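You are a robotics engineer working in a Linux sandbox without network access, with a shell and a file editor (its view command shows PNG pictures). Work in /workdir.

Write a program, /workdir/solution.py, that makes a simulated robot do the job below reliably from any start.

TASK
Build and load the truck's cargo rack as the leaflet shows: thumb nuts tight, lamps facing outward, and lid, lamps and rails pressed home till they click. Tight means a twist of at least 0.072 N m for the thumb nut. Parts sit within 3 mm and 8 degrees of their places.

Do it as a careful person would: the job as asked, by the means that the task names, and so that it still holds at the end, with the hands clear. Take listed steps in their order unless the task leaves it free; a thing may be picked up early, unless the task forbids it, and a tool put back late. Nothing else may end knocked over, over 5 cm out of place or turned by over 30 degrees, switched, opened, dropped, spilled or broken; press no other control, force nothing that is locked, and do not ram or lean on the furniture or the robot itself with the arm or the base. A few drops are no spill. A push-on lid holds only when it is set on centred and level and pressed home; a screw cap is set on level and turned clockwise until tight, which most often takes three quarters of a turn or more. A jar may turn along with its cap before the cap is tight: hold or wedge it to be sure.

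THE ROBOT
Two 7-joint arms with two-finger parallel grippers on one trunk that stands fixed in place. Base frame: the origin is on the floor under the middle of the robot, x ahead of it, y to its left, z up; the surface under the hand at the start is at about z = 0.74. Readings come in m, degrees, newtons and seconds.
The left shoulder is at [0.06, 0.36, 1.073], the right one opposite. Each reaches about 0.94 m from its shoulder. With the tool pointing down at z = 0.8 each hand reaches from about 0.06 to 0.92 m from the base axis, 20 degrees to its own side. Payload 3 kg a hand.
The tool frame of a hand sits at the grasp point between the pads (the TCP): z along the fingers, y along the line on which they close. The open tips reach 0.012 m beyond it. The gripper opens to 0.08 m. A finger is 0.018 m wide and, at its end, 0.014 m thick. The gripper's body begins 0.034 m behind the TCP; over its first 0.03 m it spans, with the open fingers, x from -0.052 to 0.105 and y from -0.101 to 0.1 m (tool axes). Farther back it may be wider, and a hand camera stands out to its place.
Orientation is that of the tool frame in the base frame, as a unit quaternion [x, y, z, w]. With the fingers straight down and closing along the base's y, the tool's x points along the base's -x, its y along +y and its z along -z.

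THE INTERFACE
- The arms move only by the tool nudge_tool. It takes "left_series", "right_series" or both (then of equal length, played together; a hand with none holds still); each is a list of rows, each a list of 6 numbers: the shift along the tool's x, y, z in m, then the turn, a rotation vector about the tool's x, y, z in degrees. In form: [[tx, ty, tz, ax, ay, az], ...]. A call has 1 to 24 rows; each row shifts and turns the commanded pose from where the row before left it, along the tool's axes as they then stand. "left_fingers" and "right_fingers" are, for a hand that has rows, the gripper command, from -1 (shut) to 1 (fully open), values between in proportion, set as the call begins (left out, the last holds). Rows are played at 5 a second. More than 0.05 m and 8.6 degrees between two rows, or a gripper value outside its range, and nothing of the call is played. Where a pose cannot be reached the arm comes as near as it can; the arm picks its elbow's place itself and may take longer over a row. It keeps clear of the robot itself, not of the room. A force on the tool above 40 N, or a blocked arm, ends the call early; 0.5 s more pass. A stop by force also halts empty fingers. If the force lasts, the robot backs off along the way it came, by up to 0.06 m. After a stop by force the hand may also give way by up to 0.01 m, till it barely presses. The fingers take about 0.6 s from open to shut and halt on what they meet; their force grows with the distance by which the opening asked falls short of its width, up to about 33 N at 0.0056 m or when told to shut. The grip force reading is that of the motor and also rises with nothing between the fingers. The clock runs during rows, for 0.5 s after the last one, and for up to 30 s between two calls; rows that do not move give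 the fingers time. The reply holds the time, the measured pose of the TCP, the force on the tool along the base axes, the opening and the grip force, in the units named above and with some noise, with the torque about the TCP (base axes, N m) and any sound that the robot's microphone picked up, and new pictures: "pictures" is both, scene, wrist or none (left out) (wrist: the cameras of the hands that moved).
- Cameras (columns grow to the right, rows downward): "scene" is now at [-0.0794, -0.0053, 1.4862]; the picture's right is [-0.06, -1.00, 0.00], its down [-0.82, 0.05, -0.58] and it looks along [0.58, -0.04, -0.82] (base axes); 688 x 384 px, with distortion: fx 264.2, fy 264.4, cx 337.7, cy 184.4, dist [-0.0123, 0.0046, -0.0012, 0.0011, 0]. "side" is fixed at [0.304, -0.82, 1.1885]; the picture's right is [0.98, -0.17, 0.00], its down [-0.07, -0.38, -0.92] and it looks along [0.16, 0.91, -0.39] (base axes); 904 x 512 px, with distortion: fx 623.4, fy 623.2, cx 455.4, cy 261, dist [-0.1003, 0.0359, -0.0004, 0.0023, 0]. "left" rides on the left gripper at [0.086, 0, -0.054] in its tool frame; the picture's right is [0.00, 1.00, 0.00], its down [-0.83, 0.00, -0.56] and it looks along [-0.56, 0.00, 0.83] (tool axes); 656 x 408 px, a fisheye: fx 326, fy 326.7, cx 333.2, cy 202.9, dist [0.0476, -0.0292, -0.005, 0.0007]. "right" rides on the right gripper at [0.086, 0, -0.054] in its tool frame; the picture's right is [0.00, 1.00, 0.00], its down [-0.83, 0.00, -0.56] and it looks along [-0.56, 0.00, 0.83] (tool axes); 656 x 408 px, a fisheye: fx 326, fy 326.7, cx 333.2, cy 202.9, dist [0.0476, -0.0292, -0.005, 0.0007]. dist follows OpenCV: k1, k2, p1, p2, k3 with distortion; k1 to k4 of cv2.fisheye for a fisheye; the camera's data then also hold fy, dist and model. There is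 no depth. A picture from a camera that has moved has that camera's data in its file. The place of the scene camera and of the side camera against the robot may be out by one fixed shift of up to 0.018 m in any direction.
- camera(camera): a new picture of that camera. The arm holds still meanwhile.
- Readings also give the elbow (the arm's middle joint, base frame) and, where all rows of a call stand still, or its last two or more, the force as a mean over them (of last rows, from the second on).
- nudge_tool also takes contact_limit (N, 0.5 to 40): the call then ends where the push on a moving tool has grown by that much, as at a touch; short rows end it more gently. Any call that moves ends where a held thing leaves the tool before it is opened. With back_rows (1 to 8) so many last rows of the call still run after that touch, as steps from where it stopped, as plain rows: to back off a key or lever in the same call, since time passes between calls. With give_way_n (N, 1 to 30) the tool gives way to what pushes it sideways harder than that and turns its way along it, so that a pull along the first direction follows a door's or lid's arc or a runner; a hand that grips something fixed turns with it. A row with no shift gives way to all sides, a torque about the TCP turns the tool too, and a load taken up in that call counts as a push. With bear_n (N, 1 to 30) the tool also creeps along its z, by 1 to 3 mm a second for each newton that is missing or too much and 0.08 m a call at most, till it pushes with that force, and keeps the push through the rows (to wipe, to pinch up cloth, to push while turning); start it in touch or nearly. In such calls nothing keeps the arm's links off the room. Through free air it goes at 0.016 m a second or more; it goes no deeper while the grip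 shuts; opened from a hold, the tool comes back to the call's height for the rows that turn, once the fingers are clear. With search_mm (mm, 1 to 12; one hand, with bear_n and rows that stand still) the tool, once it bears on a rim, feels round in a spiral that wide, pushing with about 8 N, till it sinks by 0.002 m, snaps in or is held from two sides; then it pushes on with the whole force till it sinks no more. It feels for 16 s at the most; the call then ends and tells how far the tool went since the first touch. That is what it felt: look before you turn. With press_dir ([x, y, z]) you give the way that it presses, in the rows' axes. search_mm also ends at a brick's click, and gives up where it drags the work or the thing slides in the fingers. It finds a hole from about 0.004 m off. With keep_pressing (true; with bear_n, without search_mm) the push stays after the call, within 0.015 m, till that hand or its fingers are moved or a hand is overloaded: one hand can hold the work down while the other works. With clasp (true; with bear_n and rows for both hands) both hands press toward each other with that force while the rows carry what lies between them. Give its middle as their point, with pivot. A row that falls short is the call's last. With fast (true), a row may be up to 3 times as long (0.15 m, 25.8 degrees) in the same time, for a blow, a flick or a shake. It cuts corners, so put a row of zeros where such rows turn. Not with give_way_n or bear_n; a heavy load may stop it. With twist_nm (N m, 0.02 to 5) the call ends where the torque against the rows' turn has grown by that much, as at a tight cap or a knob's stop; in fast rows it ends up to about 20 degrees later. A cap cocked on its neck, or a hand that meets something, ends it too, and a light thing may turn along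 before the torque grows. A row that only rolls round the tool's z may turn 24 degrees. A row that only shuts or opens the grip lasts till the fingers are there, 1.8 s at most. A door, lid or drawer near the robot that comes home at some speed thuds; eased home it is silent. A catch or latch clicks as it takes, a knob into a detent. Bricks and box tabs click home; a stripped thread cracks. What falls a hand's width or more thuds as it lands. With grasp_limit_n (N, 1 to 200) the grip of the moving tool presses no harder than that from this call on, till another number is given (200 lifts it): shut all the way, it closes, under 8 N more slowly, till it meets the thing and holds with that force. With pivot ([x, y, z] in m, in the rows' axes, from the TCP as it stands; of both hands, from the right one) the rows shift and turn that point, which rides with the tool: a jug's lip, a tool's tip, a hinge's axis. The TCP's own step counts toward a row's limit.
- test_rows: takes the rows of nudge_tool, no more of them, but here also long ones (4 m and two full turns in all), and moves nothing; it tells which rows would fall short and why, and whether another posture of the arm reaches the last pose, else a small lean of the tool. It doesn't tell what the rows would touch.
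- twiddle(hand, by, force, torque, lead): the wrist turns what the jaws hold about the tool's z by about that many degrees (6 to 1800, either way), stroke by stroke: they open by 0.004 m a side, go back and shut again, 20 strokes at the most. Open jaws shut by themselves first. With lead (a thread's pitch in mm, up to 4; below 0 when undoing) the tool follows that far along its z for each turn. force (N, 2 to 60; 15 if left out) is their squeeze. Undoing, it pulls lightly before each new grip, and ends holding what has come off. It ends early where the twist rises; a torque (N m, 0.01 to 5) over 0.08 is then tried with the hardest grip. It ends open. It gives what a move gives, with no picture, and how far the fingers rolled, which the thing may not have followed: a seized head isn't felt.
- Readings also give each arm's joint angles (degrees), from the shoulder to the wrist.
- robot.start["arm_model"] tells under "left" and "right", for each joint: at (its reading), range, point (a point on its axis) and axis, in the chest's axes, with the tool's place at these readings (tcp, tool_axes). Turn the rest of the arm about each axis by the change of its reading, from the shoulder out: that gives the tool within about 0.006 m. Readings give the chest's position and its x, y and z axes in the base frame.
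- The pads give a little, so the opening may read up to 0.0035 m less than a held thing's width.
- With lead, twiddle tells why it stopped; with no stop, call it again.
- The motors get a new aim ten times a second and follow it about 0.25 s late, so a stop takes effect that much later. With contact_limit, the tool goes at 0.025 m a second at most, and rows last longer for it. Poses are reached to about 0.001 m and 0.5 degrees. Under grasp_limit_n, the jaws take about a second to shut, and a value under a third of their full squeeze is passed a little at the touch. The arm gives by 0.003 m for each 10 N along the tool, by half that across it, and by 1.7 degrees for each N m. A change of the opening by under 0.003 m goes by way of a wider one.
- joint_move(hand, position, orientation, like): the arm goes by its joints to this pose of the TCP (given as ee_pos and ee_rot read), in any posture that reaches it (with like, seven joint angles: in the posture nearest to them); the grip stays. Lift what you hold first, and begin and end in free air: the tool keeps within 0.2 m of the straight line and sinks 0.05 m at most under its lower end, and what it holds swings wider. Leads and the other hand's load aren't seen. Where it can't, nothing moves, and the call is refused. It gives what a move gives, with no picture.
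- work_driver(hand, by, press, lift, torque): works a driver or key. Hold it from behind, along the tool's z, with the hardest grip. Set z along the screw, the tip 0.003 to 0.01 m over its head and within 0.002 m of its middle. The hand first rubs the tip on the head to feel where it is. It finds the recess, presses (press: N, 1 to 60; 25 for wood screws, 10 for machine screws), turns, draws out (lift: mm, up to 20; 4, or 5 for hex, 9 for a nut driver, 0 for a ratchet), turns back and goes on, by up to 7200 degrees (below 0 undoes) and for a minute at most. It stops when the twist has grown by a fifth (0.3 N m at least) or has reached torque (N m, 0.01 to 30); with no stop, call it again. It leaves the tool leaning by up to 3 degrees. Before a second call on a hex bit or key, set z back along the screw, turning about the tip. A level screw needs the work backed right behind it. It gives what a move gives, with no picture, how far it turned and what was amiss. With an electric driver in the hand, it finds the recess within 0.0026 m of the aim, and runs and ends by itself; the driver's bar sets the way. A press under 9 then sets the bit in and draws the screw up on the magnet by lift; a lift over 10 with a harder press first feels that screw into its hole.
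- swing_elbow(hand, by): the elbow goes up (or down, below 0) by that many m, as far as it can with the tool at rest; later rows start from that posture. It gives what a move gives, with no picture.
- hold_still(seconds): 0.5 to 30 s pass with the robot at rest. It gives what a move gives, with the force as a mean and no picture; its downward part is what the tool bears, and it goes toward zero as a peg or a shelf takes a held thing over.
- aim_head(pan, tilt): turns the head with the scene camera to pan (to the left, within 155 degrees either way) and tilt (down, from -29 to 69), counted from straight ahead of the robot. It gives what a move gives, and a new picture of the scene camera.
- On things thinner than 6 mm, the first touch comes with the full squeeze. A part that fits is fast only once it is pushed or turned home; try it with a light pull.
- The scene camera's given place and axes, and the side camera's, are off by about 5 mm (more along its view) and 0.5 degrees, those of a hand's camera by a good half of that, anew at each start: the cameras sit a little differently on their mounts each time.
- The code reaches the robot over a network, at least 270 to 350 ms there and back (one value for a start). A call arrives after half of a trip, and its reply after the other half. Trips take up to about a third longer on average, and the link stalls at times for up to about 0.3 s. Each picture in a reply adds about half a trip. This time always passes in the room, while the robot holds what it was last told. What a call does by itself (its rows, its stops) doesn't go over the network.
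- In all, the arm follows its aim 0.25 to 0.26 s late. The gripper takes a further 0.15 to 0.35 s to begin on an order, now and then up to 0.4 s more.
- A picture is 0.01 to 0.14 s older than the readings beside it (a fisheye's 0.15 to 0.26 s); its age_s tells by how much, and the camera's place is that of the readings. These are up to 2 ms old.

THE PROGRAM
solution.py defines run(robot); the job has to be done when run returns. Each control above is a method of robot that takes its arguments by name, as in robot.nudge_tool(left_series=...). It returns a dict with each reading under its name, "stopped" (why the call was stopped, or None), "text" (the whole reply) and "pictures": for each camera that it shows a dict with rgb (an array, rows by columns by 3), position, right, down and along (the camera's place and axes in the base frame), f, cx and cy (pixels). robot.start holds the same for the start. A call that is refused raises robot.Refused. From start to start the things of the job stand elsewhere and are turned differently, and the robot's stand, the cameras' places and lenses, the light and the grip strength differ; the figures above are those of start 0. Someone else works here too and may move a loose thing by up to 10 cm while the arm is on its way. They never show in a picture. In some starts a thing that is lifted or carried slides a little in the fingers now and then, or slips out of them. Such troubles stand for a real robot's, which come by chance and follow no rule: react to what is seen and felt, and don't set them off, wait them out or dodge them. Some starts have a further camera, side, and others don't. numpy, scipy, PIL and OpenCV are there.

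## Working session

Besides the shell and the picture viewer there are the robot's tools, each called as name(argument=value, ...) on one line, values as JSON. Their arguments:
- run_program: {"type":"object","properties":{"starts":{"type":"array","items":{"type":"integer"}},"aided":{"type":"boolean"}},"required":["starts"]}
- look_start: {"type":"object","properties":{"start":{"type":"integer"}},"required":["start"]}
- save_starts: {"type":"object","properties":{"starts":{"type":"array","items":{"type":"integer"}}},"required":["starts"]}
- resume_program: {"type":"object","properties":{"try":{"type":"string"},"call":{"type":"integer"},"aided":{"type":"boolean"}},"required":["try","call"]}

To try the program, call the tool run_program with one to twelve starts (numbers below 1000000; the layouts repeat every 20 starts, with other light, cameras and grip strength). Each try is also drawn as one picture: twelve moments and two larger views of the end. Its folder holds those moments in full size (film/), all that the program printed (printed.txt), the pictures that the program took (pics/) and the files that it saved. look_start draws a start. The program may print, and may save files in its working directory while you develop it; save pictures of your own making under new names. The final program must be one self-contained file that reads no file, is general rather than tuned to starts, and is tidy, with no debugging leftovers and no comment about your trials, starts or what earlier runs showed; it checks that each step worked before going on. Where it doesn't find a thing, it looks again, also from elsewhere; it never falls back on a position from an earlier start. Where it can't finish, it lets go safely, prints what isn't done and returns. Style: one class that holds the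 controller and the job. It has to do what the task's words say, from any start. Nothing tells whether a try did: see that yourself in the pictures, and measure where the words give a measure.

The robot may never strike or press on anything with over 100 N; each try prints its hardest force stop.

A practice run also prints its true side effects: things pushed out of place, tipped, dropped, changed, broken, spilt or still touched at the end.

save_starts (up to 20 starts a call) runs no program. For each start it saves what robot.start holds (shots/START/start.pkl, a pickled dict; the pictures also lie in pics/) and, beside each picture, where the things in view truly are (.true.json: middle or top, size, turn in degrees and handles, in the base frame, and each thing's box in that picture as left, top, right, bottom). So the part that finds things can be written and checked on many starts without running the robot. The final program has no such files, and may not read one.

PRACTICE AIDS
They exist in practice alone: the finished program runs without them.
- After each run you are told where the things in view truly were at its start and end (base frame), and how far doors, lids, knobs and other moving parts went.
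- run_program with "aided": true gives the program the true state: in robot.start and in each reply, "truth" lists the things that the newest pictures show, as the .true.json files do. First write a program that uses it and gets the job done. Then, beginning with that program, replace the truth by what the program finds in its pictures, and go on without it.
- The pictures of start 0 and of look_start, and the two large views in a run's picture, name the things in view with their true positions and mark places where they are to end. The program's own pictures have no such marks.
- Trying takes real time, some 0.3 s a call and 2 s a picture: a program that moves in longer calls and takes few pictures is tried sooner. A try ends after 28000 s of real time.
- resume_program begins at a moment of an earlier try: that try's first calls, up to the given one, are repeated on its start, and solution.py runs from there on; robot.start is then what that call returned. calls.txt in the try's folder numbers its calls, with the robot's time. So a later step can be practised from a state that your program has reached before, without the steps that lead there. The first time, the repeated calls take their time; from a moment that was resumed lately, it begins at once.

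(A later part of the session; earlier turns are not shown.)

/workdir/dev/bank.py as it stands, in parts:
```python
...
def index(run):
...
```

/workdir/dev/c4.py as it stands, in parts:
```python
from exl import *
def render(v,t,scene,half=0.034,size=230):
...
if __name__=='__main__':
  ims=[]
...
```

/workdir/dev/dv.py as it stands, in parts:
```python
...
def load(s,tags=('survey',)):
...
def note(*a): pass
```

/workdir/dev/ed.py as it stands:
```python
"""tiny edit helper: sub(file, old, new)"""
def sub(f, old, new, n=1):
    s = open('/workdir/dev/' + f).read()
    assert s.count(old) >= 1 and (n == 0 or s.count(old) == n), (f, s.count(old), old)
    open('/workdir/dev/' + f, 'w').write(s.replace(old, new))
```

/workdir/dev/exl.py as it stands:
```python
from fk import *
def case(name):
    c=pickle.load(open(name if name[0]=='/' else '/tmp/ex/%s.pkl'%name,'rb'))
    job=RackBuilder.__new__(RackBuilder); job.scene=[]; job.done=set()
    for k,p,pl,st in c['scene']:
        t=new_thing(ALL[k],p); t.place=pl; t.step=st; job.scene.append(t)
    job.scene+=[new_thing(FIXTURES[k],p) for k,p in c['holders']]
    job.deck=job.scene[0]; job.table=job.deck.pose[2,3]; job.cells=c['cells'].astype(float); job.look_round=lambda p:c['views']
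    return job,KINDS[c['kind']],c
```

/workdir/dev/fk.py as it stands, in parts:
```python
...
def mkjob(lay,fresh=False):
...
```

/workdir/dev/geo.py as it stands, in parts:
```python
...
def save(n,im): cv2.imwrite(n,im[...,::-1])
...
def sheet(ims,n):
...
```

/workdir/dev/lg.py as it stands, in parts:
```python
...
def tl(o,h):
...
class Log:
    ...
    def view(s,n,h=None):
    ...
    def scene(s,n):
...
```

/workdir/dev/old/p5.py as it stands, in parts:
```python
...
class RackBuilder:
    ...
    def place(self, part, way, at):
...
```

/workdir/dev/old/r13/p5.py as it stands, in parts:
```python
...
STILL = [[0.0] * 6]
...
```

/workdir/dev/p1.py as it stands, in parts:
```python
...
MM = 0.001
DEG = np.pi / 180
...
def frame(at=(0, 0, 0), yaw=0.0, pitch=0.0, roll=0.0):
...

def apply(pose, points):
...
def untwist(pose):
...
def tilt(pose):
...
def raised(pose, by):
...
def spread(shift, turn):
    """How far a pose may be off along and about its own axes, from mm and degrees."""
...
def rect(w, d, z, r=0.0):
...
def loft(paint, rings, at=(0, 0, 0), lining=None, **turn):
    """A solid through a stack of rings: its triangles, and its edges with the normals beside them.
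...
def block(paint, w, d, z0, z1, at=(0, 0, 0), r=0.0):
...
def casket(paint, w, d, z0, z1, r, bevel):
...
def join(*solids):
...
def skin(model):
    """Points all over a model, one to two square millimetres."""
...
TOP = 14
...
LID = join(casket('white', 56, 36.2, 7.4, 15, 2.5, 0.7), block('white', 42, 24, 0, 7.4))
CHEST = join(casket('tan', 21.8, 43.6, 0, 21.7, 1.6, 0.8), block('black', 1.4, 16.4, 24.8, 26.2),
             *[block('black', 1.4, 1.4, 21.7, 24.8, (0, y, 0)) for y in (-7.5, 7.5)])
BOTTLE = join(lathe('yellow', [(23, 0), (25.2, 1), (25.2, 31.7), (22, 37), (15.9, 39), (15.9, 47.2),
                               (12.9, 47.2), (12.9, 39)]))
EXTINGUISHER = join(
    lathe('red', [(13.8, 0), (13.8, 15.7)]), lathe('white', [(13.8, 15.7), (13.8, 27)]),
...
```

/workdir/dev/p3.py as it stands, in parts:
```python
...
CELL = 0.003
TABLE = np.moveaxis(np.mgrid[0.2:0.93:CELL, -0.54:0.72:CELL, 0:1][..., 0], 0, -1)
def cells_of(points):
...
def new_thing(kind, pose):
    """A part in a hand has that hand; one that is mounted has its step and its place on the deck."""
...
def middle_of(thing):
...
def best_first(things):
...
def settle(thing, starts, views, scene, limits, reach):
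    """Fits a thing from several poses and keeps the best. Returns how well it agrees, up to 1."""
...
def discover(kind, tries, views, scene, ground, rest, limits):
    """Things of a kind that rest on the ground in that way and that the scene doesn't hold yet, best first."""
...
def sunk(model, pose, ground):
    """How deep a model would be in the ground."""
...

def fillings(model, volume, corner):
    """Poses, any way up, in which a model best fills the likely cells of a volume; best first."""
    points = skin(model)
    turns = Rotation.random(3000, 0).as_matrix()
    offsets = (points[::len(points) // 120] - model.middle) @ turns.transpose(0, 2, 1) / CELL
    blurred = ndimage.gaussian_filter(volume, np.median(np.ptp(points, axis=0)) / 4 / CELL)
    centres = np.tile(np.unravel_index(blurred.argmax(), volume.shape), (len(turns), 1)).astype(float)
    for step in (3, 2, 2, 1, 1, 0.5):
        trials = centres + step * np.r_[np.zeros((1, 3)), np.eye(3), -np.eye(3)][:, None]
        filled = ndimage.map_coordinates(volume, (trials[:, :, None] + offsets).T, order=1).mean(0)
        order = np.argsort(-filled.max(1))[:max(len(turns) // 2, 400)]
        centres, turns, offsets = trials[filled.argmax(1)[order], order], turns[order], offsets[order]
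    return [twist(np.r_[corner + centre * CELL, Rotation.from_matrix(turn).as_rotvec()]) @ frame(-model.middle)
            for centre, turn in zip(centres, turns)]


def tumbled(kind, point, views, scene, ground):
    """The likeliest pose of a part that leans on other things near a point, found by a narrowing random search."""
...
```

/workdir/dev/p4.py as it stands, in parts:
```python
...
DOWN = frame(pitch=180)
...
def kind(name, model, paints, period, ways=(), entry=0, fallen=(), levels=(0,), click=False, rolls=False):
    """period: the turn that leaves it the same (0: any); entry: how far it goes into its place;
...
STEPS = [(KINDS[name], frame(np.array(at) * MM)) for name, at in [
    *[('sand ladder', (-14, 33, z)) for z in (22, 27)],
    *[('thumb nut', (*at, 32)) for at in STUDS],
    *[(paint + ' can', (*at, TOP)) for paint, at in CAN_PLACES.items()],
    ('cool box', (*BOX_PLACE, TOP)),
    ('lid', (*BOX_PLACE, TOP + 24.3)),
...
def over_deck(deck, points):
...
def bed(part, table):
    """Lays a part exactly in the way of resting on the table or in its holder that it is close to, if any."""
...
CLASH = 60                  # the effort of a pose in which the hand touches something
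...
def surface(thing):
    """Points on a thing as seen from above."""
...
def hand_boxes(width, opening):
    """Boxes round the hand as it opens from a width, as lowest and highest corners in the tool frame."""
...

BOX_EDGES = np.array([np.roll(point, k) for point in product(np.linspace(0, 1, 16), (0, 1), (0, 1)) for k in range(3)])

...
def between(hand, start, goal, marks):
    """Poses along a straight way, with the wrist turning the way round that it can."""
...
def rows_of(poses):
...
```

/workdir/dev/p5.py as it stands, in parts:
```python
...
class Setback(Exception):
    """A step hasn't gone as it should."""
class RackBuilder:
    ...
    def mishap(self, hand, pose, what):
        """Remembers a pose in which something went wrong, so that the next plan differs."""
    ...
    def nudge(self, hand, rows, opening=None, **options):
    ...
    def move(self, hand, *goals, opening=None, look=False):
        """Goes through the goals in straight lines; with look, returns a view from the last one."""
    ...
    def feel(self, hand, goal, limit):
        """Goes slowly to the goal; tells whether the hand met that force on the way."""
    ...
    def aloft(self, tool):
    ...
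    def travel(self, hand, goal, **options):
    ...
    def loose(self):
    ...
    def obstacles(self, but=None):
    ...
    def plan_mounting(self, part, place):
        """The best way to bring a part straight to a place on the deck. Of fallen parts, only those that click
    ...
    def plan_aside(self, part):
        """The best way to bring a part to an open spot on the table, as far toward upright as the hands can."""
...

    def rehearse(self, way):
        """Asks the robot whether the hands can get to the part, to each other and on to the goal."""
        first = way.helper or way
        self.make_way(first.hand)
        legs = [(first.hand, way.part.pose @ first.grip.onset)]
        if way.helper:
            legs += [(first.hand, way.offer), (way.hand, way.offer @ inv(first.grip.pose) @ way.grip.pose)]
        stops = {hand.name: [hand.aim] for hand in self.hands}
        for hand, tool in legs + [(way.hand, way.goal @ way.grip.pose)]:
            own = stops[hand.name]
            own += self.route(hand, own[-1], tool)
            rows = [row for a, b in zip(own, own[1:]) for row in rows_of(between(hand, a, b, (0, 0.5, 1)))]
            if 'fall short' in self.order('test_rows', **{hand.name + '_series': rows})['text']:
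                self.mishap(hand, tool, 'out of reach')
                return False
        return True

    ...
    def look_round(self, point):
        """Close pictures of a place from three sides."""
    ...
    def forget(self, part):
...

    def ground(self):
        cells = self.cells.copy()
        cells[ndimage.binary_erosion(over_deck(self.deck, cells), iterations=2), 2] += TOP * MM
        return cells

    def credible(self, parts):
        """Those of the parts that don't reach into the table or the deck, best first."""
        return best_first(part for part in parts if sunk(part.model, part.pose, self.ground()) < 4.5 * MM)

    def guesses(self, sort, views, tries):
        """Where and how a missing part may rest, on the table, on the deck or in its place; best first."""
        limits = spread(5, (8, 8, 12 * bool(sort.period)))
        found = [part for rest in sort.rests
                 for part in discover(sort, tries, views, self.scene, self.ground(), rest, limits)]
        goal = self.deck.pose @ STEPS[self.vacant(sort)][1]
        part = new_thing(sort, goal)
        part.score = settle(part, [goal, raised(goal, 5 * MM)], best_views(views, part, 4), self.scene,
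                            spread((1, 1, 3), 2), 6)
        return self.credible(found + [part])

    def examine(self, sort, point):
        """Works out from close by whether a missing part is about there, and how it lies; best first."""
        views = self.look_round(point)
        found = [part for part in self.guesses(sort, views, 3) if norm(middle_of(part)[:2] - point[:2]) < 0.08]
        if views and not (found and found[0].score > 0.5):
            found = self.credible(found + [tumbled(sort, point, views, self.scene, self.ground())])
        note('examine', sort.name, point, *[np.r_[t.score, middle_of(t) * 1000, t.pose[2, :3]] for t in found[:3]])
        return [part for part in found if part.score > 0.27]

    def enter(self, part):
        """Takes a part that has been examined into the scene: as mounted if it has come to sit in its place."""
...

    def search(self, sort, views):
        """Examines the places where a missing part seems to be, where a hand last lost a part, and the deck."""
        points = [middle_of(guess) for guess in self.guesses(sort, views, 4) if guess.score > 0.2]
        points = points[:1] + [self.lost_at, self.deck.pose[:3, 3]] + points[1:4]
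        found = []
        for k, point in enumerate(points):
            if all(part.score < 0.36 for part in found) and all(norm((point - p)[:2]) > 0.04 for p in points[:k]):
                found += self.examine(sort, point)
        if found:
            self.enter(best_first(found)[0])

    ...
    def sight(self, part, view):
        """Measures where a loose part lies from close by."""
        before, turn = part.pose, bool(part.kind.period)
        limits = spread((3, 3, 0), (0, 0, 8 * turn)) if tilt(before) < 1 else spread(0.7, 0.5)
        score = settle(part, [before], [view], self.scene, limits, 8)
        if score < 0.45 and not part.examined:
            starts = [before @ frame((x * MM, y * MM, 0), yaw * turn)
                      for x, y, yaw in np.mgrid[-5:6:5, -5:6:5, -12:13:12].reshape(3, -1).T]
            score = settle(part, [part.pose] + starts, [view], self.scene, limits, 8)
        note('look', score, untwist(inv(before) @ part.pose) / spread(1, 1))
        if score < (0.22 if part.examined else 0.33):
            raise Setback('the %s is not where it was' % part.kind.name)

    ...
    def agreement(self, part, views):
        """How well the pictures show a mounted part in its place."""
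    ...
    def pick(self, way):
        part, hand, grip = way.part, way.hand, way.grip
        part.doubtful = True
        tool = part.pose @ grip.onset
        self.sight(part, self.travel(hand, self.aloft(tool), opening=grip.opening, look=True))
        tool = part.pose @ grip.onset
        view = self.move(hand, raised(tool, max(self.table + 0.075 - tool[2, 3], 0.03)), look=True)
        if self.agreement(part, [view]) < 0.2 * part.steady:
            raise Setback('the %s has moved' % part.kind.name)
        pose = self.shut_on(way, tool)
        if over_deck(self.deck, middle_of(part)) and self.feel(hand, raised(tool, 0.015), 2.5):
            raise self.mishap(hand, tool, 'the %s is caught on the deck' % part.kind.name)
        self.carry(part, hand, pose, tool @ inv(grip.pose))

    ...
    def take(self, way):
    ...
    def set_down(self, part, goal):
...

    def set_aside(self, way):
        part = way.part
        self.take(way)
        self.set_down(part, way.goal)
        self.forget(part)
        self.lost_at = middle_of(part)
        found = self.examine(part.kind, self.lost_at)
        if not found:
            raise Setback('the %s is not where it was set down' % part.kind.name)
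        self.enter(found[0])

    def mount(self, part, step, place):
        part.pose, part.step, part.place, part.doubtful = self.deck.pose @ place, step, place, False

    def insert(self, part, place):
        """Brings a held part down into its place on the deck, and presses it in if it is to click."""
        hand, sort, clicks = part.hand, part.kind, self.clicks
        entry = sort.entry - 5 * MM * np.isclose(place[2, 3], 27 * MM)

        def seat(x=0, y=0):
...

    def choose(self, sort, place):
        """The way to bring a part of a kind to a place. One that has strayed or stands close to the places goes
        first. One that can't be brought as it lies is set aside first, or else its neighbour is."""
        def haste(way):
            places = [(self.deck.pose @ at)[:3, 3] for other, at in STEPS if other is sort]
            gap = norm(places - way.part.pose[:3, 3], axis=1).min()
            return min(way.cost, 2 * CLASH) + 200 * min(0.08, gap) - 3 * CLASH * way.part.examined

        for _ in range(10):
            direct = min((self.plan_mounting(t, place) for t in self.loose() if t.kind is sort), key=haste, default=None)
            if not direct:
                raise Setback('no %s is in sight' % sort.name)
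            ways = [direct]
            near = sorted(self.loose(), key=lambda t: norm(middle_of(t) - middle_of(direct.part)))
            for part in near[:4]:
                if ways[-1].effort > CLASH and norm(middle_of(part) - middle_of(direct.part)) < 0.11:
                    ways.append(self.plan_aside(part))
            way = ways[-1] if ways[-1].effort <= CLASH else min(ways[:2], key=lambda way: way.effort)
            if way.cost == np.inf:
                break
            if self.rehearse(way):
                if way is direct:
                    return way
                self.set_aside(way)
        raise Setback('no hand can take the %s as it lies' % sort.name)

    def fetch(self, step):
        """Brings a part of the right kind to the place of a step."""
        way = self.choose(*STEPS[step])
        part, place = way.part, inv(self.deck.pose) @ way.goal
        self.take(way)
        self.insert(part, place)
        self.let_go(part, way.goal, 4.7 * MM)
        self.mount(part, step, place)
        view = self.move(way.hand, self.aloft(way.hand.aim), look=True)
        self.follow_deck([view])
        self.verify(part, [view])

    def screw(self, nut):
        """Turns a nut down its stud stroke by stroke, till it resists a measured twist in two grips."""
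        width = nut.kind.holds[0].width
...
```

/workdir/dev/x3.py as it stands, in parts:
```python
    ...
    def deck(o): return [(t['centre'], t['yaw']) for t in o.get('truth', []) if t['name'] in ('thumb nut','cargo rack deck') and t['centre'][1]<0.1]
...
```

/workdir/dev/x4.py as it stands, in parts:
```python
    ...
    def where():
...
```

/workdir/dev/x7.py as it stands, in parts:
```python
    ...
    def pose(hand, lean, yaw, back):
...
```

```bash
cd /workdir/dev; export OMP_NUM_THREADS=1 OPENBLAS_NUM_THREADS=1; python3 - <<'E'
from ed import sub
sub('p1.py', """CHEST = join(casket('tan', 21.8, 43.6, 0, 21.7, 1.6, 0.8), block('black', 1.4, 16.4, 24.8, 26.2),
             *[block('black', 1.4, 1.4, 21.7, 24.8, (0, y, 0)) for y in (-7.5, 7.5)])
""", """CHEST = join(
    casket('tan', 21.8, 43.6, 0, 21.7, 1.6, 0.8), block('black', 21.9, 43.7, 14.75, 15.25, r=1.6),
    *[block('steel', 22.8, 4, 11.6, 17.8, (0, y, 0)) for y in (-12, 12)], block('black', 1.4, 15.4, 24, 25.4),
    *[loft('black', [rect(1.4, 1.4, 21.7) + [0, 8 * y, 0], rect(1.4, 1.4, 24.7) + [0, 7 * y, 0]]) for y in (-1, 1)])
""")
sub('p5.py', '''    def ground(self):
        cells = self.cells.copy()
        cells[ndimage.binary_erosion(over_deck(self.deck, cells), iterations=2), 2] += TOP * MM
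        return cells

    def credible(self, parts):
        """Those of the parts that don't reach into the table or the deck, best first."""
        return best_first(part for part in parts if sunk(part.model, part.pose, self.ground()) < 4.5 * MM)
''', '''    def ground(self):
        """The cells of the table, lifted onto the broad things that stand there."""
        points, rise = self.obstacles()[len(self.boards):], np.zeros(TABLE.shape[:2])
        np.maximum.at(rise, cells_of(points), points[:, 2] - self.table)
        return self.cells + ndimage.grey_erosion(ndimage.grey_closing(rise, 2), 5)[..., None] * [0, 0, 1]
''')
sub('p3.py', '''def fillings(model, volume, corner):''', '''def credible(parts, ground):
    """Marks parts down as they reach into the ground or hang over it, and sorts them."""
    for part in parts:
        part.score -= np.interp(sunk(part.model, part.pose, ground) / MM, (-5, -1.5, 1.5, 8), (0.05, 0, 0, 0.3))
    return best_first(parts)


def fillings(model, volume, corner):''')
sub('p5.py', '''        limits = spread(5, (8, 8, 12 * bool(sort.period)))
        found = [part for rest in sort.rests
                 for part in discover(sort, tries, views, self.scene, self.ground(), rest, limits)]
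''', '''        ground, limits = self.ground(), spread(5, (8, 8, 12 * bool(sort.period)))
        found = [part for rest in sort.rests for part in discover(sort, tries, views, self.scene, ground, rest, limits)]
''')
sub('p5.py', "        return self.credible(found + [part])\n", "        return best_first(credible(found, ground) + [part])\n")
sub('p5.py', '''        views = self.look_round(point)
        found = [part for''', '''        views, ground = self.look_round(point), self.ground()
        found = [part for''')
sub('p5.py', "found = self.credible(found + [tumbled(sort, point, views, self.scene, self.ground())])", "found = best_first(found + credible([tumbled(sort, point, views, self.scene, ground)], ground))")
sub('p3.py', '''"""Marks parts down as they reach into the ground or hang over it, and sorts them."""''', '''"""Marks parts down as they reach into the ground or hang over it."""''')
sub('p3.py', "    return best_first(parts)\n\n\ndef fillings", "    return parts\n\n\ndef fillings")
sub('exl.py', "job.done=set()", "job.done=set(); job.boards=np.zeros((0,3))")
E
cat > exall.py <<'E'
"""exall.py K N TAG [glob]: examine on the K-th share of the cases; saves hypotheses"""
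from exl import *
K,N,TAG=int(sys.argv[1]),int(sys.argv[2]),sys.argv[3]; os.makedirs('/tmp/exr/'+TAG,exist_ok=True)
names=sorted(f[8:-4] for f in glob.glob('/tmp/ex/*.pkl'))
if len(sys.argv)>4:
    import re; names=[n for n in names if re.search(sys.argv[4],n+' '+pickle.load(open('/tmp/ex/%s.pkl'%n,'rb'))['kind'])]
G=RackBuilder.examine.__globals__; bf=best_first
for n in names[K::N]:
    job,sort,c=case(n); t=time.time(); last=[]
    def spy(th):
        r=bf(th); last[:]=r; return r
    G['best_first']=spy
    try: job.examine(sort,c['point'])
    except ValueError as e: print(n,e); continue
    g=job.ground(); H=[(p.score,p.pose,sunk(p.model,p.pose,g)) for p in last if norm(middle_of(p)[:2]-c['point'][:2])<0.1]
    pickle.dump((c['kind'],c['truth'],c['point'],c['line'],H,time.time()-t),open('/tmp/exr/%s/%s.pkl'%(TAG,n),'wb'))
E
python3 - <<'E'
from exl import *
job,sort,c=case('021_start82_409'); t=time.time(); g=job.ground(); print(time.time()-t)
h=np.nan_to_num(g[...,2]-job.table,nan=0.06); save('/tmp/a.png',cv2.resize(cv2.applyColorMap(np.clip(h*4200,0,255).astype(np.uint8),cv2.COLORMAP_TURBO)[::-1,::-1,::-1],None,fx=3,fy=3,interpolation=0))
E
ls /tmp/ex | wc -l; (nohup python3 exall.py 0 2 a > /tmp/e0.txt 2>&1 &); (nohup python3 exall.py 1 2 a > /tmp/e1.txt 2>&1 &)
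```

```text
0.051563262939453125
204
```

View /tmp/a.png

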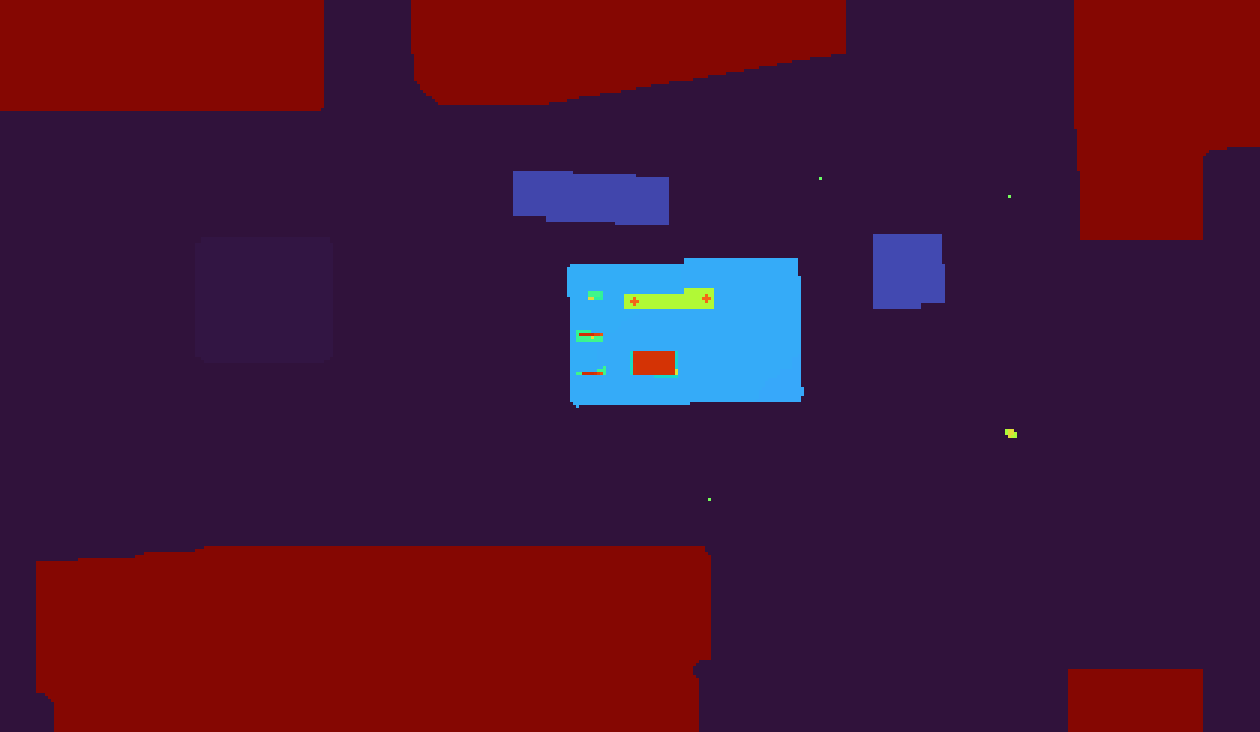

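```bash
cd /workdir/dev; export OMP_NUM_THREADS=1 OPENBLAS_NUM_THREADS=1; python3 - <<'E'
from ed import sub
sub('p4.py', '''BOX_EDGES = np.array(''', '''def touches(part):
    """Poses of the tool in which the shut fingertips rest on top of a part, with a cost for being off its middle."""
    own, chance = apply(part.pose, skin(part.model)), np.random.default_rng(0)
    for point, yaw in product(own[chance.choice(len(own), 25)], range(0, 360, 30)):
        base = frame(point + chance.uniform(-8, 8, 3) * MM, yaw) @ DOWN @ frame(pitch=chance.choice((0, 0, -20, 20)))
        tip = apply(inv(base), own)
        tip -= np.outer((tip[:, 2] - 12 * MM) / base[2, 2], base[2, :3])
        rise = np.where((abs(tip[:, :2]) < (10 * MM, 15 * MM)).all(1), own[:, 2] - apply(base, tip)[:, 2], -1)
        k = rise.argmax()
        if (abs(tip[k, :2]) < (8 * MM, 9 * MM)).all():
            yield raised(base, rise[k]), 10 * norm((own[k] - middle_of(part))[:2]) / part.model.radius


BOX_EDGES = np.array(''')
sub('p5.py', '''    def rehearse(self, way):''', '''    def plan_drag(self, part):
        """The best way to draw a part out into the open with the fingertips."""
        points, own, boxes = self.obstacles(but=part), surface(part), hand_boxes(0, 0)
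        free = np.isfinite(self.cells[..., 2])
        free[cells_of(points[points[:, 2] > own[:, 2].min() + 2.5 * MM])] = False
        room = np.minimum(ndimage.distance_transform_edt(ndimage.binary_opening(free, iterations=2)) * CELL, 0.03)
        shifts = []
        for yaw, length in product(range(0, 360, 20), (0.02, 0.04)):
            shift = frame(yaw=yaw)[:3, 0] * length
            gaps = np.array([room[cells_of(own + s * shift)] for s in np.linspace(0, 1, 11)])
            blocked, gain = (gaps == 0).mean(1), gaps[-1].mean() - gaps[0].mean()
            if blocked.max() < blocked[0] + 0.03 and gain > 2 * MM:
                shifts.append((-gain / MM, shift))
        best = Bag(cost=np.inf, effort=np.inf)
        for (tool, cost), hand in product(touches(part), self.hands):
            effort = self.effort(hand, tool, boxes, points)
            for loss, shift in shifts if effort < CLASH else []:
                if cost + effort + loss < best.cost:
                    worst = max(self.effort(hand, frame(s * shift) @ tool, boxes, points) for s in (0, 0.3, 0.6, 1))
                    if cost + worst + loss < best.cost:
                        best = Bag(part=part, hand=hand, tool=tool, shift=shift, effort=worst, cost=cost + worst + loss)
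        return best

    def rehearse(self, way):''')
E
for r in 61 67 69 72; do python3 sm.py 020_start$r | sed 's/ELBOW:[0-9.]* ELBOW:[0-9.]* \[[^]]*\]//g' | grep -B2 "met something" | head -6 | cut -c1-220; done; ls /tmp/exr/a | wc -l; ls /tmp/ex | grep -E "020_start(61|67|69|72)" | tr '\n' ' '
```

```text
      274 EXAMINE gas bottle [0.491 0.234 0.764] [0.457 493 233 763 -0.00 0.01 1] [0.452 493 233 763 -0.00 -0.00 1]
277 bottle l c0 WAY:alone steady to [0.419 -0.03 0.754] 0.06079 w 25.2 [-0.00 0.00 30] L0.47 C0.49(-0.2,0.4,0.1,4.0) G-0.3 D0.47 H0.33 @-0.4,0.4,0.4 @-0.3,-0.3,0.2 D0.54 C0.35
289 lamp   l c85 TILT72 lean45>27 WAY:alone steady to [0.491 0.234 0.74] 0 w 13.8 [-0.1 5.27 24.7] L0.58 C0.59 !!291 the hand met something short of the lamp D0.61
      304 EXAMINE lamp [0.387 -0.145 0.748] [0.502 387 -144 749 0.05 0.928 0.369] [0.297 387 -144 747 -0.06 -0.97 0.236] [0.222 388 -142 746 -0.997 0.05 0.06]
307 lamp   r c90 TILT72 lean15>57 WAY:alone steady to [0.38 -0.252 0.74] 0 w 13.8 [-0.1 5.52 20.9] L0.64 C0.62 !!309 the hand met something short of the lamp D0.60
      321 EXAMINE lamp [0.387 -0.145 0.748] [0.55 387 -144 748 0.08 0.929 0.363] [0.276 383 -143 751 -0.03 0.995 0.09] [0.233 387 -142 747 -0.972 0.00 0.233]
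188 red c  l c4 WAY:alone steady to [0.758 0.354 0.74] 0 w 16.6 [0.109 0.00 38] L0.58 C0.58 G-0.1 
      199 EXAMINE red can [0.758 0.354 0.763] [0.619 757 355 764 0.01 -0.00 1] [0.323 754 358 759 0.991 0.00 -0.135] [0.311 753 360 760 -1 -0.01 0.01]
202 green  l c125 TILT90 WAY:alone steady to [0.633 0.315 0.748] 90 w 34.2 [-0.00 4.5 23] L0.54 C0.60 !!204 the hand met something short of the green can D0.58
      216 EXAMINE green can [0.823 0.253 0.75] [0.536 823 253 749 -0.03 1 -0.01] [0.462 823 253 750 0.04 -0.999 -0.00] [0.306 817 255 755 0.984 -0.176 0.02]
219 green  l c124 TILT90 WAY:alone steady to [0.665 0.268 0.748] 90 w 34.2 [-0.00 4.5 23] L0.55 C0.52 !!222 the hand met something short of the green can D0.60
--
580 lamp   r c3 L0.61 C0.60 G-1.5 DROP:lamp 0.7182 [0.51 -0.245 0.865] THUD !!586 dropped on purpose D0.59 
      599 EXAMINE lamp [0.418 -0.225 0.748] [0.429 418 -224 749 0.07 -0.941 0.331] [0.427 418 -224 749 0.07 -0.943 0.325] [-0.191 471 -201 776 -0.08 0.04 0.996]
602 lamp   r c85 TILT72 lean45>27 WAY:alone steady to [0.638 0.102 0.74] 0 w 13.8 [-0.1 -4.02 28.5] L0.52 C0.49 !!604 the hand met something short of the lamp D0.59 
      617 EXAMINE lamp [0.418 -0.225 0.748] [0.432 418 -224 749 0.07 -0.945 0.321] [0.432 418 -224 749 0.07 -0.945 0.32] [0.236 419 -223 744 -0.988 -0.137 -0.07]
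620 lamp   r c90 TILT72 lean15>57 WAY:alone steady to [0.431 -0.336 0.74] 0 w 13.8 [-0.1 -5.57 20.8] L0.47 C0.48 !!622 the hand met something short of the lamp D0.58(-2.1,0.7,-0.4) 
      635 EXAMINE lamp [0.418 -0.225 0.748] [0.422 418 -224 750 0.07 -0.948 0.311] [0.417 418 -224 750 0.07 -0.948 0.31] [0.253 418 -225 749 -0.137 0.96 0.243]
 34 nut    l c4 L0.73 C0.70 G-1.1 DROP:thumb nut 0.1191 [0.61 0.172 0.865] THUD !!40 dropped on purpose D0.71
      52 EXAMINE thumb nut [0.619 0.369 0.751] [0.441 618 370 752 -1 0.00 0.00] [0.342 617 370 752 -0.892 -0.01 0.451] [0.313 617 369 751 0.02 -0.102 -0.995]
 57 nut    r c36 TILT90 lean15>0 WAY:relay steady to [0.701 -0.144 0.74] 0 w 21.97 [-3.71 0.01 0.474] L0.47 C0.39 !!59 the hand met something short of the thumb nut D0.70  
      73 EXAMINE thumb nut [0.619 0.368 0.752] [0.435 618 370 751 -1 -0.00 -0.01] [0.348 618 369 749 -0.801 -0.126 0.585] [0.319 617 368 750 0.09 -0.02 -0.996] 
 77 nut    l c44 TILT90 lean30>8 WAY:alone steady to [0.597 0.216 0.745] 52 w 21.97 [-4.69 0.01 12.2] L0.48 C0.41 !!79 the hand met something short of the thumb nut D0.70 
      92 EXAMINE thumb nut [0.619 0.369 0.752] [0.446 619 370 751 0.175 -0.985 -0.01] [0.36 619 369 749 -0.991 -0.01 -0.133] [0.338 618 370 750 -0.794 -0.1 0.6] 
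10
020_start61_060.pkl 020_start61_082.pkl 020_start61_161.pkl 020_start61_175.pkl 020_start61_248.pkl 020_start61_251.pkl 020_start61_274.pkl 020_start61_475.pkl 020_start67_041.pkl 020_start67_054.pkl 020_start67_124.pkl 020_start67_148.pkl 020_start67_167.pkl 020_start67_185.pkl 020_start67_199.pkl 020_start67_247.pkl 020_start67_271.pkl 020_start67_347.pkl 020_start67_363.pkl 020_start67_376.pkl 020_start67_389.pkl 020_start67_412.pkl 020_start67_426.pkl 020_start67_449.pkl 020_start67_519.pkl 020_start67_593.pkl 020_start69_052.pkl 020_start69_067.pkl 020_start69_088.pkl 020_start69_195.pkl 020_start69_200.pkl 020_start69_204.pkl 020_start69_207.pkl 020_start69_211.pkl 020_start69_214.pkl 020_start69_217.pkl 020_start69_241.pkl 020_start69_319.pkl 020_start69_334.pkl 020_start69_383.pkl 020_start69_416.pkl 020_start69_599.pkl 020_start72_052.pkl 020_start72_172.pkl 020_start72_236.pkl 020_start72_249.pkl 020_start72_320.pkl 020_start72_394.pkl 
```

```bash
cd /workdir/dev; export OMP_NUM_THREADS=1 OPENBLAS_NUM_THREADS=1; cat > pl3.py <<'E'
from fk import *
def state(run,n):
    L=Log(run); job=mkjob(int(run.split('start')[1])%20); fx=[t for t in job.scene if t.kind.name=='tray']; job.scene=[]
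    for k,p,h,pl,st in L.by[min(m for m in L.by if m>n)][4]['scene']:
        t=new_thing(ALL[k],p); t.place=pl; t.step=st; job.scene.append(t)
    if not any(t.kind.name=='tray' for t in job.scene): job.scene+=fx
    job.deck=job.scene[0]; job.table=job.deck.pose[2,3]; return job
def plot(job,part,way,half=0.09,size=450):
    c=middle_of(part); im=np.full((size,size,3),255,np.uint8); f=lambda p:np.int32(size/2-(p[...,[1,0]]-c[[1,0]])*size/2/half)
    P=job.obstacles(but=part)
    for u,z in zip(f(P),P[:,2]-job.table): cv2.circle(im,tuple(map(int,u)),2,(int(min(z*4000,200)),)*2+(255-int(min(z*2000,200)),),-1)
    S=surface(part)
    for u in f(S): cv2.circle(im,tuple(map(int,u)),2,(255,0,0),-1)
    if hasattr(way,'shift'):
        for u in f(S+way.shift): cv2.circle(im,tuple(map(int,u)),1,(255,150,0),-1)
        cv2.polylines(im,[f(apply(way.tool,rect(18,28,12)*MM))],True,(0,160,0),2)
    return im
if __name__=='__main__':
  ims=[]
  for run,n,name in [('020_start61',304,'lamp'),('020_start67',216,'green can'),('020_start67',593,'rail'),('020_start69',599,'lamp'),('020_start72',52,'thumb nut')]:
    job=state(run,n); part=[t for t in job.loose() if t.kind.name==name][-1]; part.examined=True; part.steady=bed(part,job.table)
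    t=time.time(); a=job.plan_aside(part); t1=time.time(); w=job.plan_drag(part)
    print(run,name,middle_of(part),part.steady,'aside %.0f (%.0fs)'%(a.effort,t1-t),'drag %.0f %.0f (%.0fs)'%(w.effort,w.cost,time.time()-t1),hasattr(w,'shift') and (w.shift/MM,w.hand.name,180-tilt(w.tool),w.tool[2,3]-job.table))
    ims.append(plot(job,part,w))
  save('/tmp/a.png',sheet(ims,3))
E
python3 pl3.py
```

```text
020_start61 lamp [ 0.39 -0.14  0.75] True aside 82 (2s) drag 0 -5 (1s) (array([ -3.47, -19.7 ,   0.  ]), 'right', np.float64(20.0), np.float64(0.031352935213756816))
020_start67 green can [0.82 0.25 0.75] True aside 75 (1s) drag 0 -1 (0s) (array([ 6.95, 39.39,  0.  ]), 'left', np.float64(20.0), np.float64(0.027740835909049966))
020_start67 rail [0.78 0.07 0.74] False aside inf (0s) drag 0 6 (0s) (array([-6.95, 39.39,  0.  ]), 'left', np.float64(0.0), np.float64(0.019839742311150266))
020_start69 lamp [ 0.42 -0.22  0.75] True aside 82 (2s) drag 0 -11 (1s) (array([ -6.95, -39.39,   0.  ]), 'right', np.float64(0.0), np.float64(0.03273265893708932))
020_start72 thumb nut [0.62 0.37 0.75] True aside 35 (2s) drag 2 -15 (0s) (array([-20.  , -34.64,   0.  ]), 'left', np.float64(0.0), np.float64(0.03401002721953206))
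```

View /tmp/a.png

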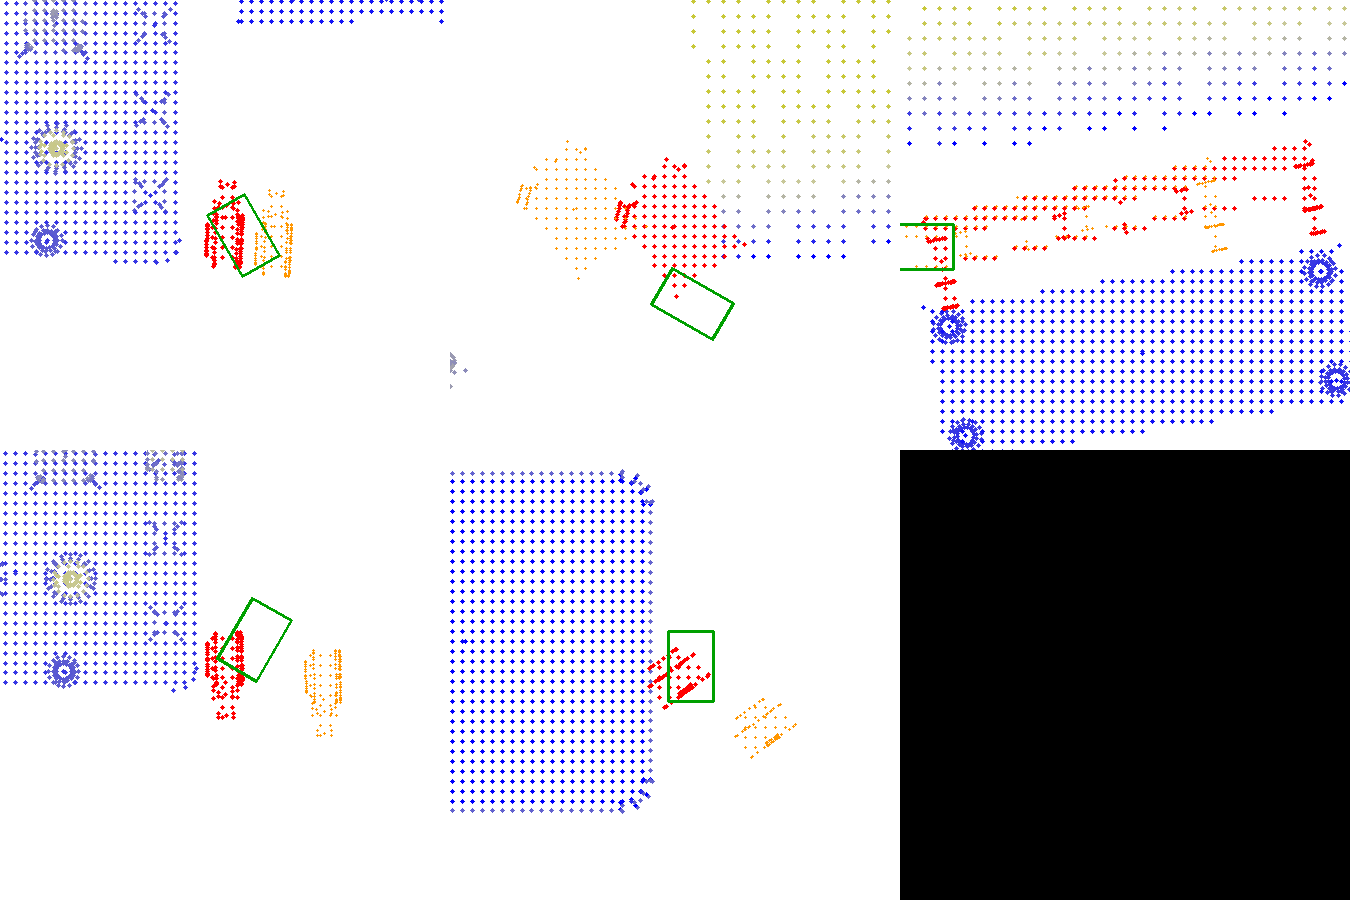

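```bash
cd /workdir/dev; export OMP_NUM_THREADS=1 OPENBLAS_NUM_THREADS=1; python3 - <<'E'
from ed import sub
sub('p5.py', "product(range(0, 360, 20), (0.02, 0.04))", "product(range(0, 360, 20), (0.02, 0.04, 0.07))")
sub('p5.py', "shifts.append((-gain / MM, shift))", "shifts.append((50 * length - gain / MM, shift))")
sub('p5.py', '''    def set_aside(self, way):
        part = way.part
        self.take(way)
        self.set_down(part, way.goal)
        self.forget(part)
        self.lost_at = middle_of(part)
        found = self.examine(part.kind, self.lost_at)
        if not found:
            raise Setback('the %s is not where it was set down' % part.kind.name)
        self.enter(found[0])
''', '''    def set_aside(self, way):
        self.take(way)
        self.set_down(way.part, way.goal)
        self.find_again(way.part)

    def drag(self, way):
        """Bears lightly on a part with the shut fingers and draws it over the table."""
        part, hand = way.part, way.hand
        note('DRAG', part.kind.name, hand.name, way.effort, way.shift / MM, way.tool[:3, 3], 180 - tilt(way.tool))
        part.doubtful = True
        self.travel(hand, raised(way.tool, 0.015), opening=0)
        self.feel(hand, raised(way.tool, -0.004), 2)
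        poses = between(hand, hand.aim, frame(way.shift) @ hand.aim, np.linspace(0, 1, 19))
        self.nudge(hand, STILL * 4 + rows_of(poses), bear_n=3, press_dir=(-hand.aim[2, :3]).tolist())
        self.move(hand, self.aloft(hand.aim))
        self.mishap(hand, way.tool, 'no drag is done twice')
        part.pose = frame(way.shift) @ part.pose
        self.find_again(part)
''')
sub('p5.py', '''    def search(self, sort, views):''', '''    def find_again(self, part):
        """Examines a part where a hand has just left it."""
        self.forget(part)
        self.lost_at = middle_of(part)
        found = self.examine(part.kind, self.lost_at)
        if not found:
            raise Setback('the %s is not where the hand left it' % part.kind.name)
        self.enter(found[0])

    def search(self, sort, views):''')
old = open('p5.py').read()
a = old.index("    def choose(self, sort, place):"); b = old.index("    def fetch(self, step):")
new = '''    def choose(self, sort, place):
        """The way to bring a part of a kind to a place. One that has strayed or stands close to the places goes
        first. One that can't be brought as it lies is first set aside, dragged clear or rid of its neighbour."""
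        def haste(way):
            places = [(self.deck.pose @ at)[:3, 3] for other, at in STEPS if other is sort]
            gap = norm(places - way.part.pose[:3, 3], axis=1).min()
            return min(way.cost, 2 * CLASH) + 200 * min(0.08, gap) - 3 * CLASH * way.part.examined

        def remedies(direct, may_drag):
            part = direct.part
            aside = direct if direct.effort <= CLASH else self.plan_aside(part)
            yield aside
            if part.examined and may_drag:
                yield self.plan_drag(part)
            for other in sorted(self.loose(), key=lambda t: norm(middle_of(t) - middle_of(part)))[1:4]:
                if norm(middle_of(other) - middle_of(part)) < 0.11:
                    yield self.plan_aside(other)

        for attempt in range(10):
            parts = [t for t in self.loose() if t.kind is sort]
            if not parts:
                raise Setback('no %s is in sight' % sort.name)
            direct = min((self.plan_mounting(part, place) for part in parts), key=haste)
            ways = [direct]
            for way in remedies(direct, attempt < 4):
                ways.append(way)
                if way.effort <= CLASH:
                    break
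            else:
                way = min(ways[:2], key=lambda way: way.effort)
            if way.cost == np.inf:
                break
            if hasattr(way, 'shift'):
                self.drag(way)
            elif self.rehearse(way):
                if way is direct:
                    return way
                self.set_aside(way)
        raise Setback('no hand can take the %s as it lies' % sort.name)

'''
open('p5.py', 'w').write(old[:a] + new + old[b:])
sub('p5.py', "if score < (0.22 if part.examined else 0.33):", "if score < (0.13 if part.examined else 0.33):")
sub('p5.py', "if self.agreement(part, [view]) < 0.2 * part.steady:", "if self.agreement(part, [view]) < (0.1 if part.examined else 0.2) * part.steady:")
E
ls /tmp/exr/a | wc -l; cat /tmp/e0.txt /tmp/e1.txt
```

```text
20
```

```bash
cd /workdir; awk '/PART green can/{f=1} /PART red can/{f=0} f' runs/021_start88/trace.txt | cut -c1-200
```

```text
      ## PART green can left 3.099 [0.331 0.131 0.741] [0.00 0.00 0.04]
166 t473/803 nudge left=9 fast=True picture=wrist fingers=0.1 -> [330.3,128.9,867.7] F[-0.53,0.07,0.04] M[0.02,-0.04,0.02] w44.4 q3,7=[11,1]
      ## look 0.6441 [0.429 -0.269 -0.00 0.00 -0.00 0.637]
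167 t475/806 nudge left=5 picture=wrist -> [330.6,129.1,816.8] F[0.17,-0.39,-0.28] M[0.0,0.03,-0.05] w44.4 q3,7=[10,6]
      ## check 0.6179 [-0.304 0.233 -0.05 0.512 -0.203 -0.888] green can
168 t480/808 nudge left=16 contact=3 -> [329.9,128.7,777.2] F[-0.3,-0.9,-0.3] M[-0.03,0.0,-0.01] w44.4 q3,7=[4,12]
169 t482/810 nudge left=2 fingers=-1.0 -> [329.9,128.6,777.2] F[-0.03,0.04,-0.06] M[0.01,0.01,0.01] w34.4 q3,7=[4,12]
      ## grip 0.2 [0.869 1.78 -0.328 -0.109 0.04 0.173]
170 t486/814 nudge left=15 fast=True picture=wrist -> [450.7,220.5,813.6] F[0.35,0.07,-0.06] M[-0.03,0.0,0.04] w33.8 q3,7=[4,34]
      ## deck 0.5747 [0.06 0.154 0.247 -0.00 -0.01 -0.02]
      ## held 0.1574 [-0.84 -0.25 0.779 -0.121 0.564 0.462] 0.2775 [1.78 0.115 8.97]
171 t489/818 nudge left=2 -> [451.9,221.2,813.6] F[0.5,0.3,0.6] M[0.02,0.0,-0.01] w33.8 q3,7=[7,27]
172 t492/822 nudge left=13 bear_n=6 give_wa=1 press_d=[0.0,0.03,1.0] -> [451.6,221.2,811.6] F[-0.49,-0.06,5.29] M[0.14,-0.02,0.02] w33.8 q3,7=[6,28]
      ## at [0.26 -0.902 -11.7 -0.47 -0.03 -0.375] 0
      ## at [0.26 -0.902 -11.7 -0.47 -0.03 -0.375] 0
173 t494/824 nudge left=6 bear_n=1.5 give_wa=1 press_d=[0.0,0.02,1.0] -> [451.1,221.7,811.7] F[-0.3,-0.35,2.23] M[0.07,0.01,-0.01] w33.8 q3,7=[6,28]
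      ## at [0.681 -0.338 -11.8 -0.364 0.09 -0.377] 0
174 t496/828 nudge left=4 picture=wrist -> [452.3,222.2,824.0] F[0.32,0.18,-0.13] M[-0.02,0.0,0.03] w33.8 q3,7=[8,25]
      ## deck 0.6288 [-0.249 -0.263 0.02 -0.00 -0.00 -0.05]
      ## held 0.1343 [-0.934 -0.115 -0.05 0.48 0.104 -0.262] 0.2711 [2.69 0.139 7.8]
175 t499/831 nudge left=2 -> [452.5,221.3,812.1] F[0.4,-0.4,-0.2] M[0.03,0.03,0.01] w33.8 q3,7=[6,29]
176 t502/835 nudge left=13 bear_n=6 give_wa=1 press_d=[-0.01,0.01,1.0] -> [452.3,221.3,811.3] F[-0.27,-0.43,5.31] M[-0.02,0.01,0.01] w33.8 q3,7=[5,31]
      ## at [0.816 -0.303 -12.6 -0.454 -0.588 0.00] 0
      ## at [0.816 -0.303 -12.6 -0.454 -0.588 0.00] 0
177 t504/838 nudge left=6 bear_n=1.5 give_wa=1 press_d=[-0.0,-0.0,1.0] -> [451.8,221.4,811.4] F[0.27,-0.28,2.22] M[0.01,0.0,0.01] w33.8 q3,7=[5,31]
      ## at [1.3 -0.126 -12.7 -0.367 -0.236 0.00] 0
178 t506/841 nudge left=4 picture=wrist -> [452.6,221.7,822.9] F[-0.03,-0.17,0.03] M[-0.04,0.03,-0.01] w33.8 q3,7=[6,30]
      ## deck 0.6118 [0.146 0.137 0.05 -0.00 0.00 0.00]
      ## held 0.1096 [-1.11 -0.326 0.485 -0.26 0.26 0.797] 0.3006 [0.196 -0.16 8.97]
179 t509/844 nudge left=2 -> [450.4,221.1,814.0] F[-0.4,-0.5,-0.5] M[-0.01,0.0,-0.02] w33.8 q3,7=[4,32]
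180 t512/848 nudge left=13 bear_n=6 give_wa=1 press_d=[0.0,-0.01,1.0] -> [450.2,220.9,810.7] F[-0.58,-0.22,5.12] M[0.05,0.0,0.03] w33.8 q3,7=[3,34]
      ## at [0.146 -0.07 -10.7 -0.282 -0.454 0.145] 0
      ## at [0.146 -0.07 -10.7 -0.282 -0.454 0.145] 0
181 t514/850 nudge left=6 bear_n=1.5 give_wa=1 press_d=[0.01,-0.01,1.0] -> [449.4,221.3,810.9] F[-0.19,-0.12,2.26] M[0.0,-0.02,0.0] w33.8 q3,7=[3,34]
      ## at [0.865 0.468 -10.9 -0.292 -0.34 0.145] 0
182 t516/853 nudge left=4 picture=wrist -> [449.3,221.1,823.2] F[-0.11,-0.09,-0.09] M[0.01,0.0,0.0] w33.8 q3,7=[4,33]
      ## deck 0.6022 [-0.04 -0.455 -0.03 -0.00 0.00 -0.02]
      ## held 0.1301 [-1.29 -0.327 0.66 0.302 -0.09 1.17] 0.3591 [-1.03 -0.44 9.47]
183 t519/858 nudge left=2 -> [450.2,219.4,814.6] F[0.3,-0.9,-0.1] M[-0.01,-0.03,0.02] w33.8 q3,7=[4,34]
184 t522/861 nudge left=13 bear_n=6 give_wa=1 press_d=[-0.02,-0.02,1.0] -> [449.9,219.6,810.8] F[-0.31,-0.14,4.59] M[0.0,-0.02,-0.01] w33.8 q3,7=[3,36]
      ## at [-0.273 -1.06 -10.4 -0.243 -0.687 -0.431] 0
      ## at [-0.273 -1.06 -10.4 -0.243 -0.687 -0.431] 0
185 t524/864 nudge left=6 bear_n=1.5 give_wa=1 press_d=[-0.01,-0.03,1.0] -> [449.0,219.2,810.5] F[-0.41,-0.21,2.29] M[0.01,0.03,0.05] w33.8 q3,7=[3,36]
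      ## at [0.68 -1.29 -10.1 -0.505 -0.368 -0.316] 0
186 t526/867 nudge left=4 picture=wrist -> [449.6,221.3,824.5] F[0.14,-0.14,0.37] M[-0.02,0.01,0.01] w33.8 q3,7=[4,33]
      ## deck 0.6037 [0.08 0.203 0.00 -0.00 -0.00 0.02]
      ## held 0.1356 [-1.74 -0.01 0.422 1.53 -0.294 0.259] 0.3908 [-1.45 -0.756 9.69]
187 t528/870 nudge left=2 -> [448.7,222.2,814.6] F[0.2,0.1,0.2] M[-0.02,0.02,0.03] w33.8 q3,7=[3,36]
188 t532/874 nudge left=13 bear_n=6 give_wa=1 press_d=[-0.03,-0.04,1.0] -> [448.6,221.0,801.1] F[-0.32,-0.66,2.79] M[-0.05,0.1,0.01] w33.8 q3,7=[3,36]
      ## at [0.446 0.563 -0.38 0.168 0.336 0.158] 0
      ## at [0.446 0.563 -0.38 0.168 0.336 0.158] 0
189 t534/876 nudge left=6 bear_n=1.5 give_wa=1 press_d=[-0.03,-0.04,1.0] -> [448.1,221.0,801.4] F[0.16,-0.11,1.91] M[-0.04,0.06,-0.01] w33.8 q3,7=[2,37]
      ## at [0.943 0.681 -0.662 0.243 -0.345 0.03] 0
190 t536/877 nudge left=2 fingers=-0.04 -> [448.2,221.0,801.4] F[0.1,-0.07,-0.18] M[-0.02,0.0,0.01] w38.0 q3,7=[2,37]
191 t538/880 nudge left=6 picture=wrist -> [446.8,221.3,865.8] F[-0.17,-0.06,-0.07] M[0.01,0.01,-0.02] w38.0 q3,7=[4,35]
      ## deck 0.6121 [-0.504 0.236 -0.103 -0.01 0.00 -0.02]
      ## check 0.4674 [-0.854 -1.18 2.47 0.06 0.02 0.455] green can
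192 t0/882 test_ left=4 | every row is in reach
193 t0/882 test_ left=10 | every row is in reach
```

```bash
cd /workdir/dev; export OMP_NUM_THREADS=1 OPENBLAS_NUM_THREADS=1; cat > h1.py <<'E'
from c4 import *
L=Log('021_start88'); ims=[]
g=[t for t in L.scene(170) if t.hand][0].pose
for n in (170,174,178,186):
    sc=L.scene(n+1); t=[x for x in sc if x.hand][0]; v=L.view(n); down=-v.tool[2,:3]; p=t.pose
    ims+=render(v,t,sc+v.fingers,half=0.04,size=300)
    st=[frame((down*z+[x,0,0])*MM)@g for x in(-4,-2,0,2,4) for z in(7,9,11,13)]
    s=settle(t,st,[v],sc,spread((0.6,0.6,2),(1,1,1)),5); print(n,s,(middle_of(t)-apply(g,t.model.middle))/MM,untwist(t.pose@inv(g))[3:]/DEG)
    s=settle(t,st,[v],sc,spread((1.5,1.5,2),(4,4,1)),5); print('  ',s,(middle_of(t)-apply(g,t.model.middle))/MM,untwist(t.pose@inv(g))[3:]/DEG)
    ims+=render(v,t,sc+v.fingers,half=0.04,size=300)[1:]
save('/tmp/a.png',sheet(ims,6))
E
python3 h1.py
```

```text
170 0.30246330234261565 [-1.62 -0.23  9.57] [ 0.35 -5.4  -3.38]
   0.3094233279983273 [-2.54 -0.09  9.77] [ 0.29 -7.03 -3.16]
174 0.343282616101937 [-2.72 -0.24  9.79] [ 0.9  -7.33 -2.18]
   0.3459252528607416 [-2.87 -0.26  9.84] [ 1.02 -7.54 -2.24]
178 0.3004757763147943 [ 0.28 -0.16  8.89] [ 0.6  -0.08 -2.63]
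   0.30093319539020935 [-0.05 -0.21  9.19] [ 0.31  0.17 -3.19]
186 0.3979003976909986 [-1.34 -0.84  9.57] [ 3.04 -1.59  0.34]
   0.3973517606164523 [-1.28 -0.85  9.53] [ 3.15 -1.62  0.31]
```

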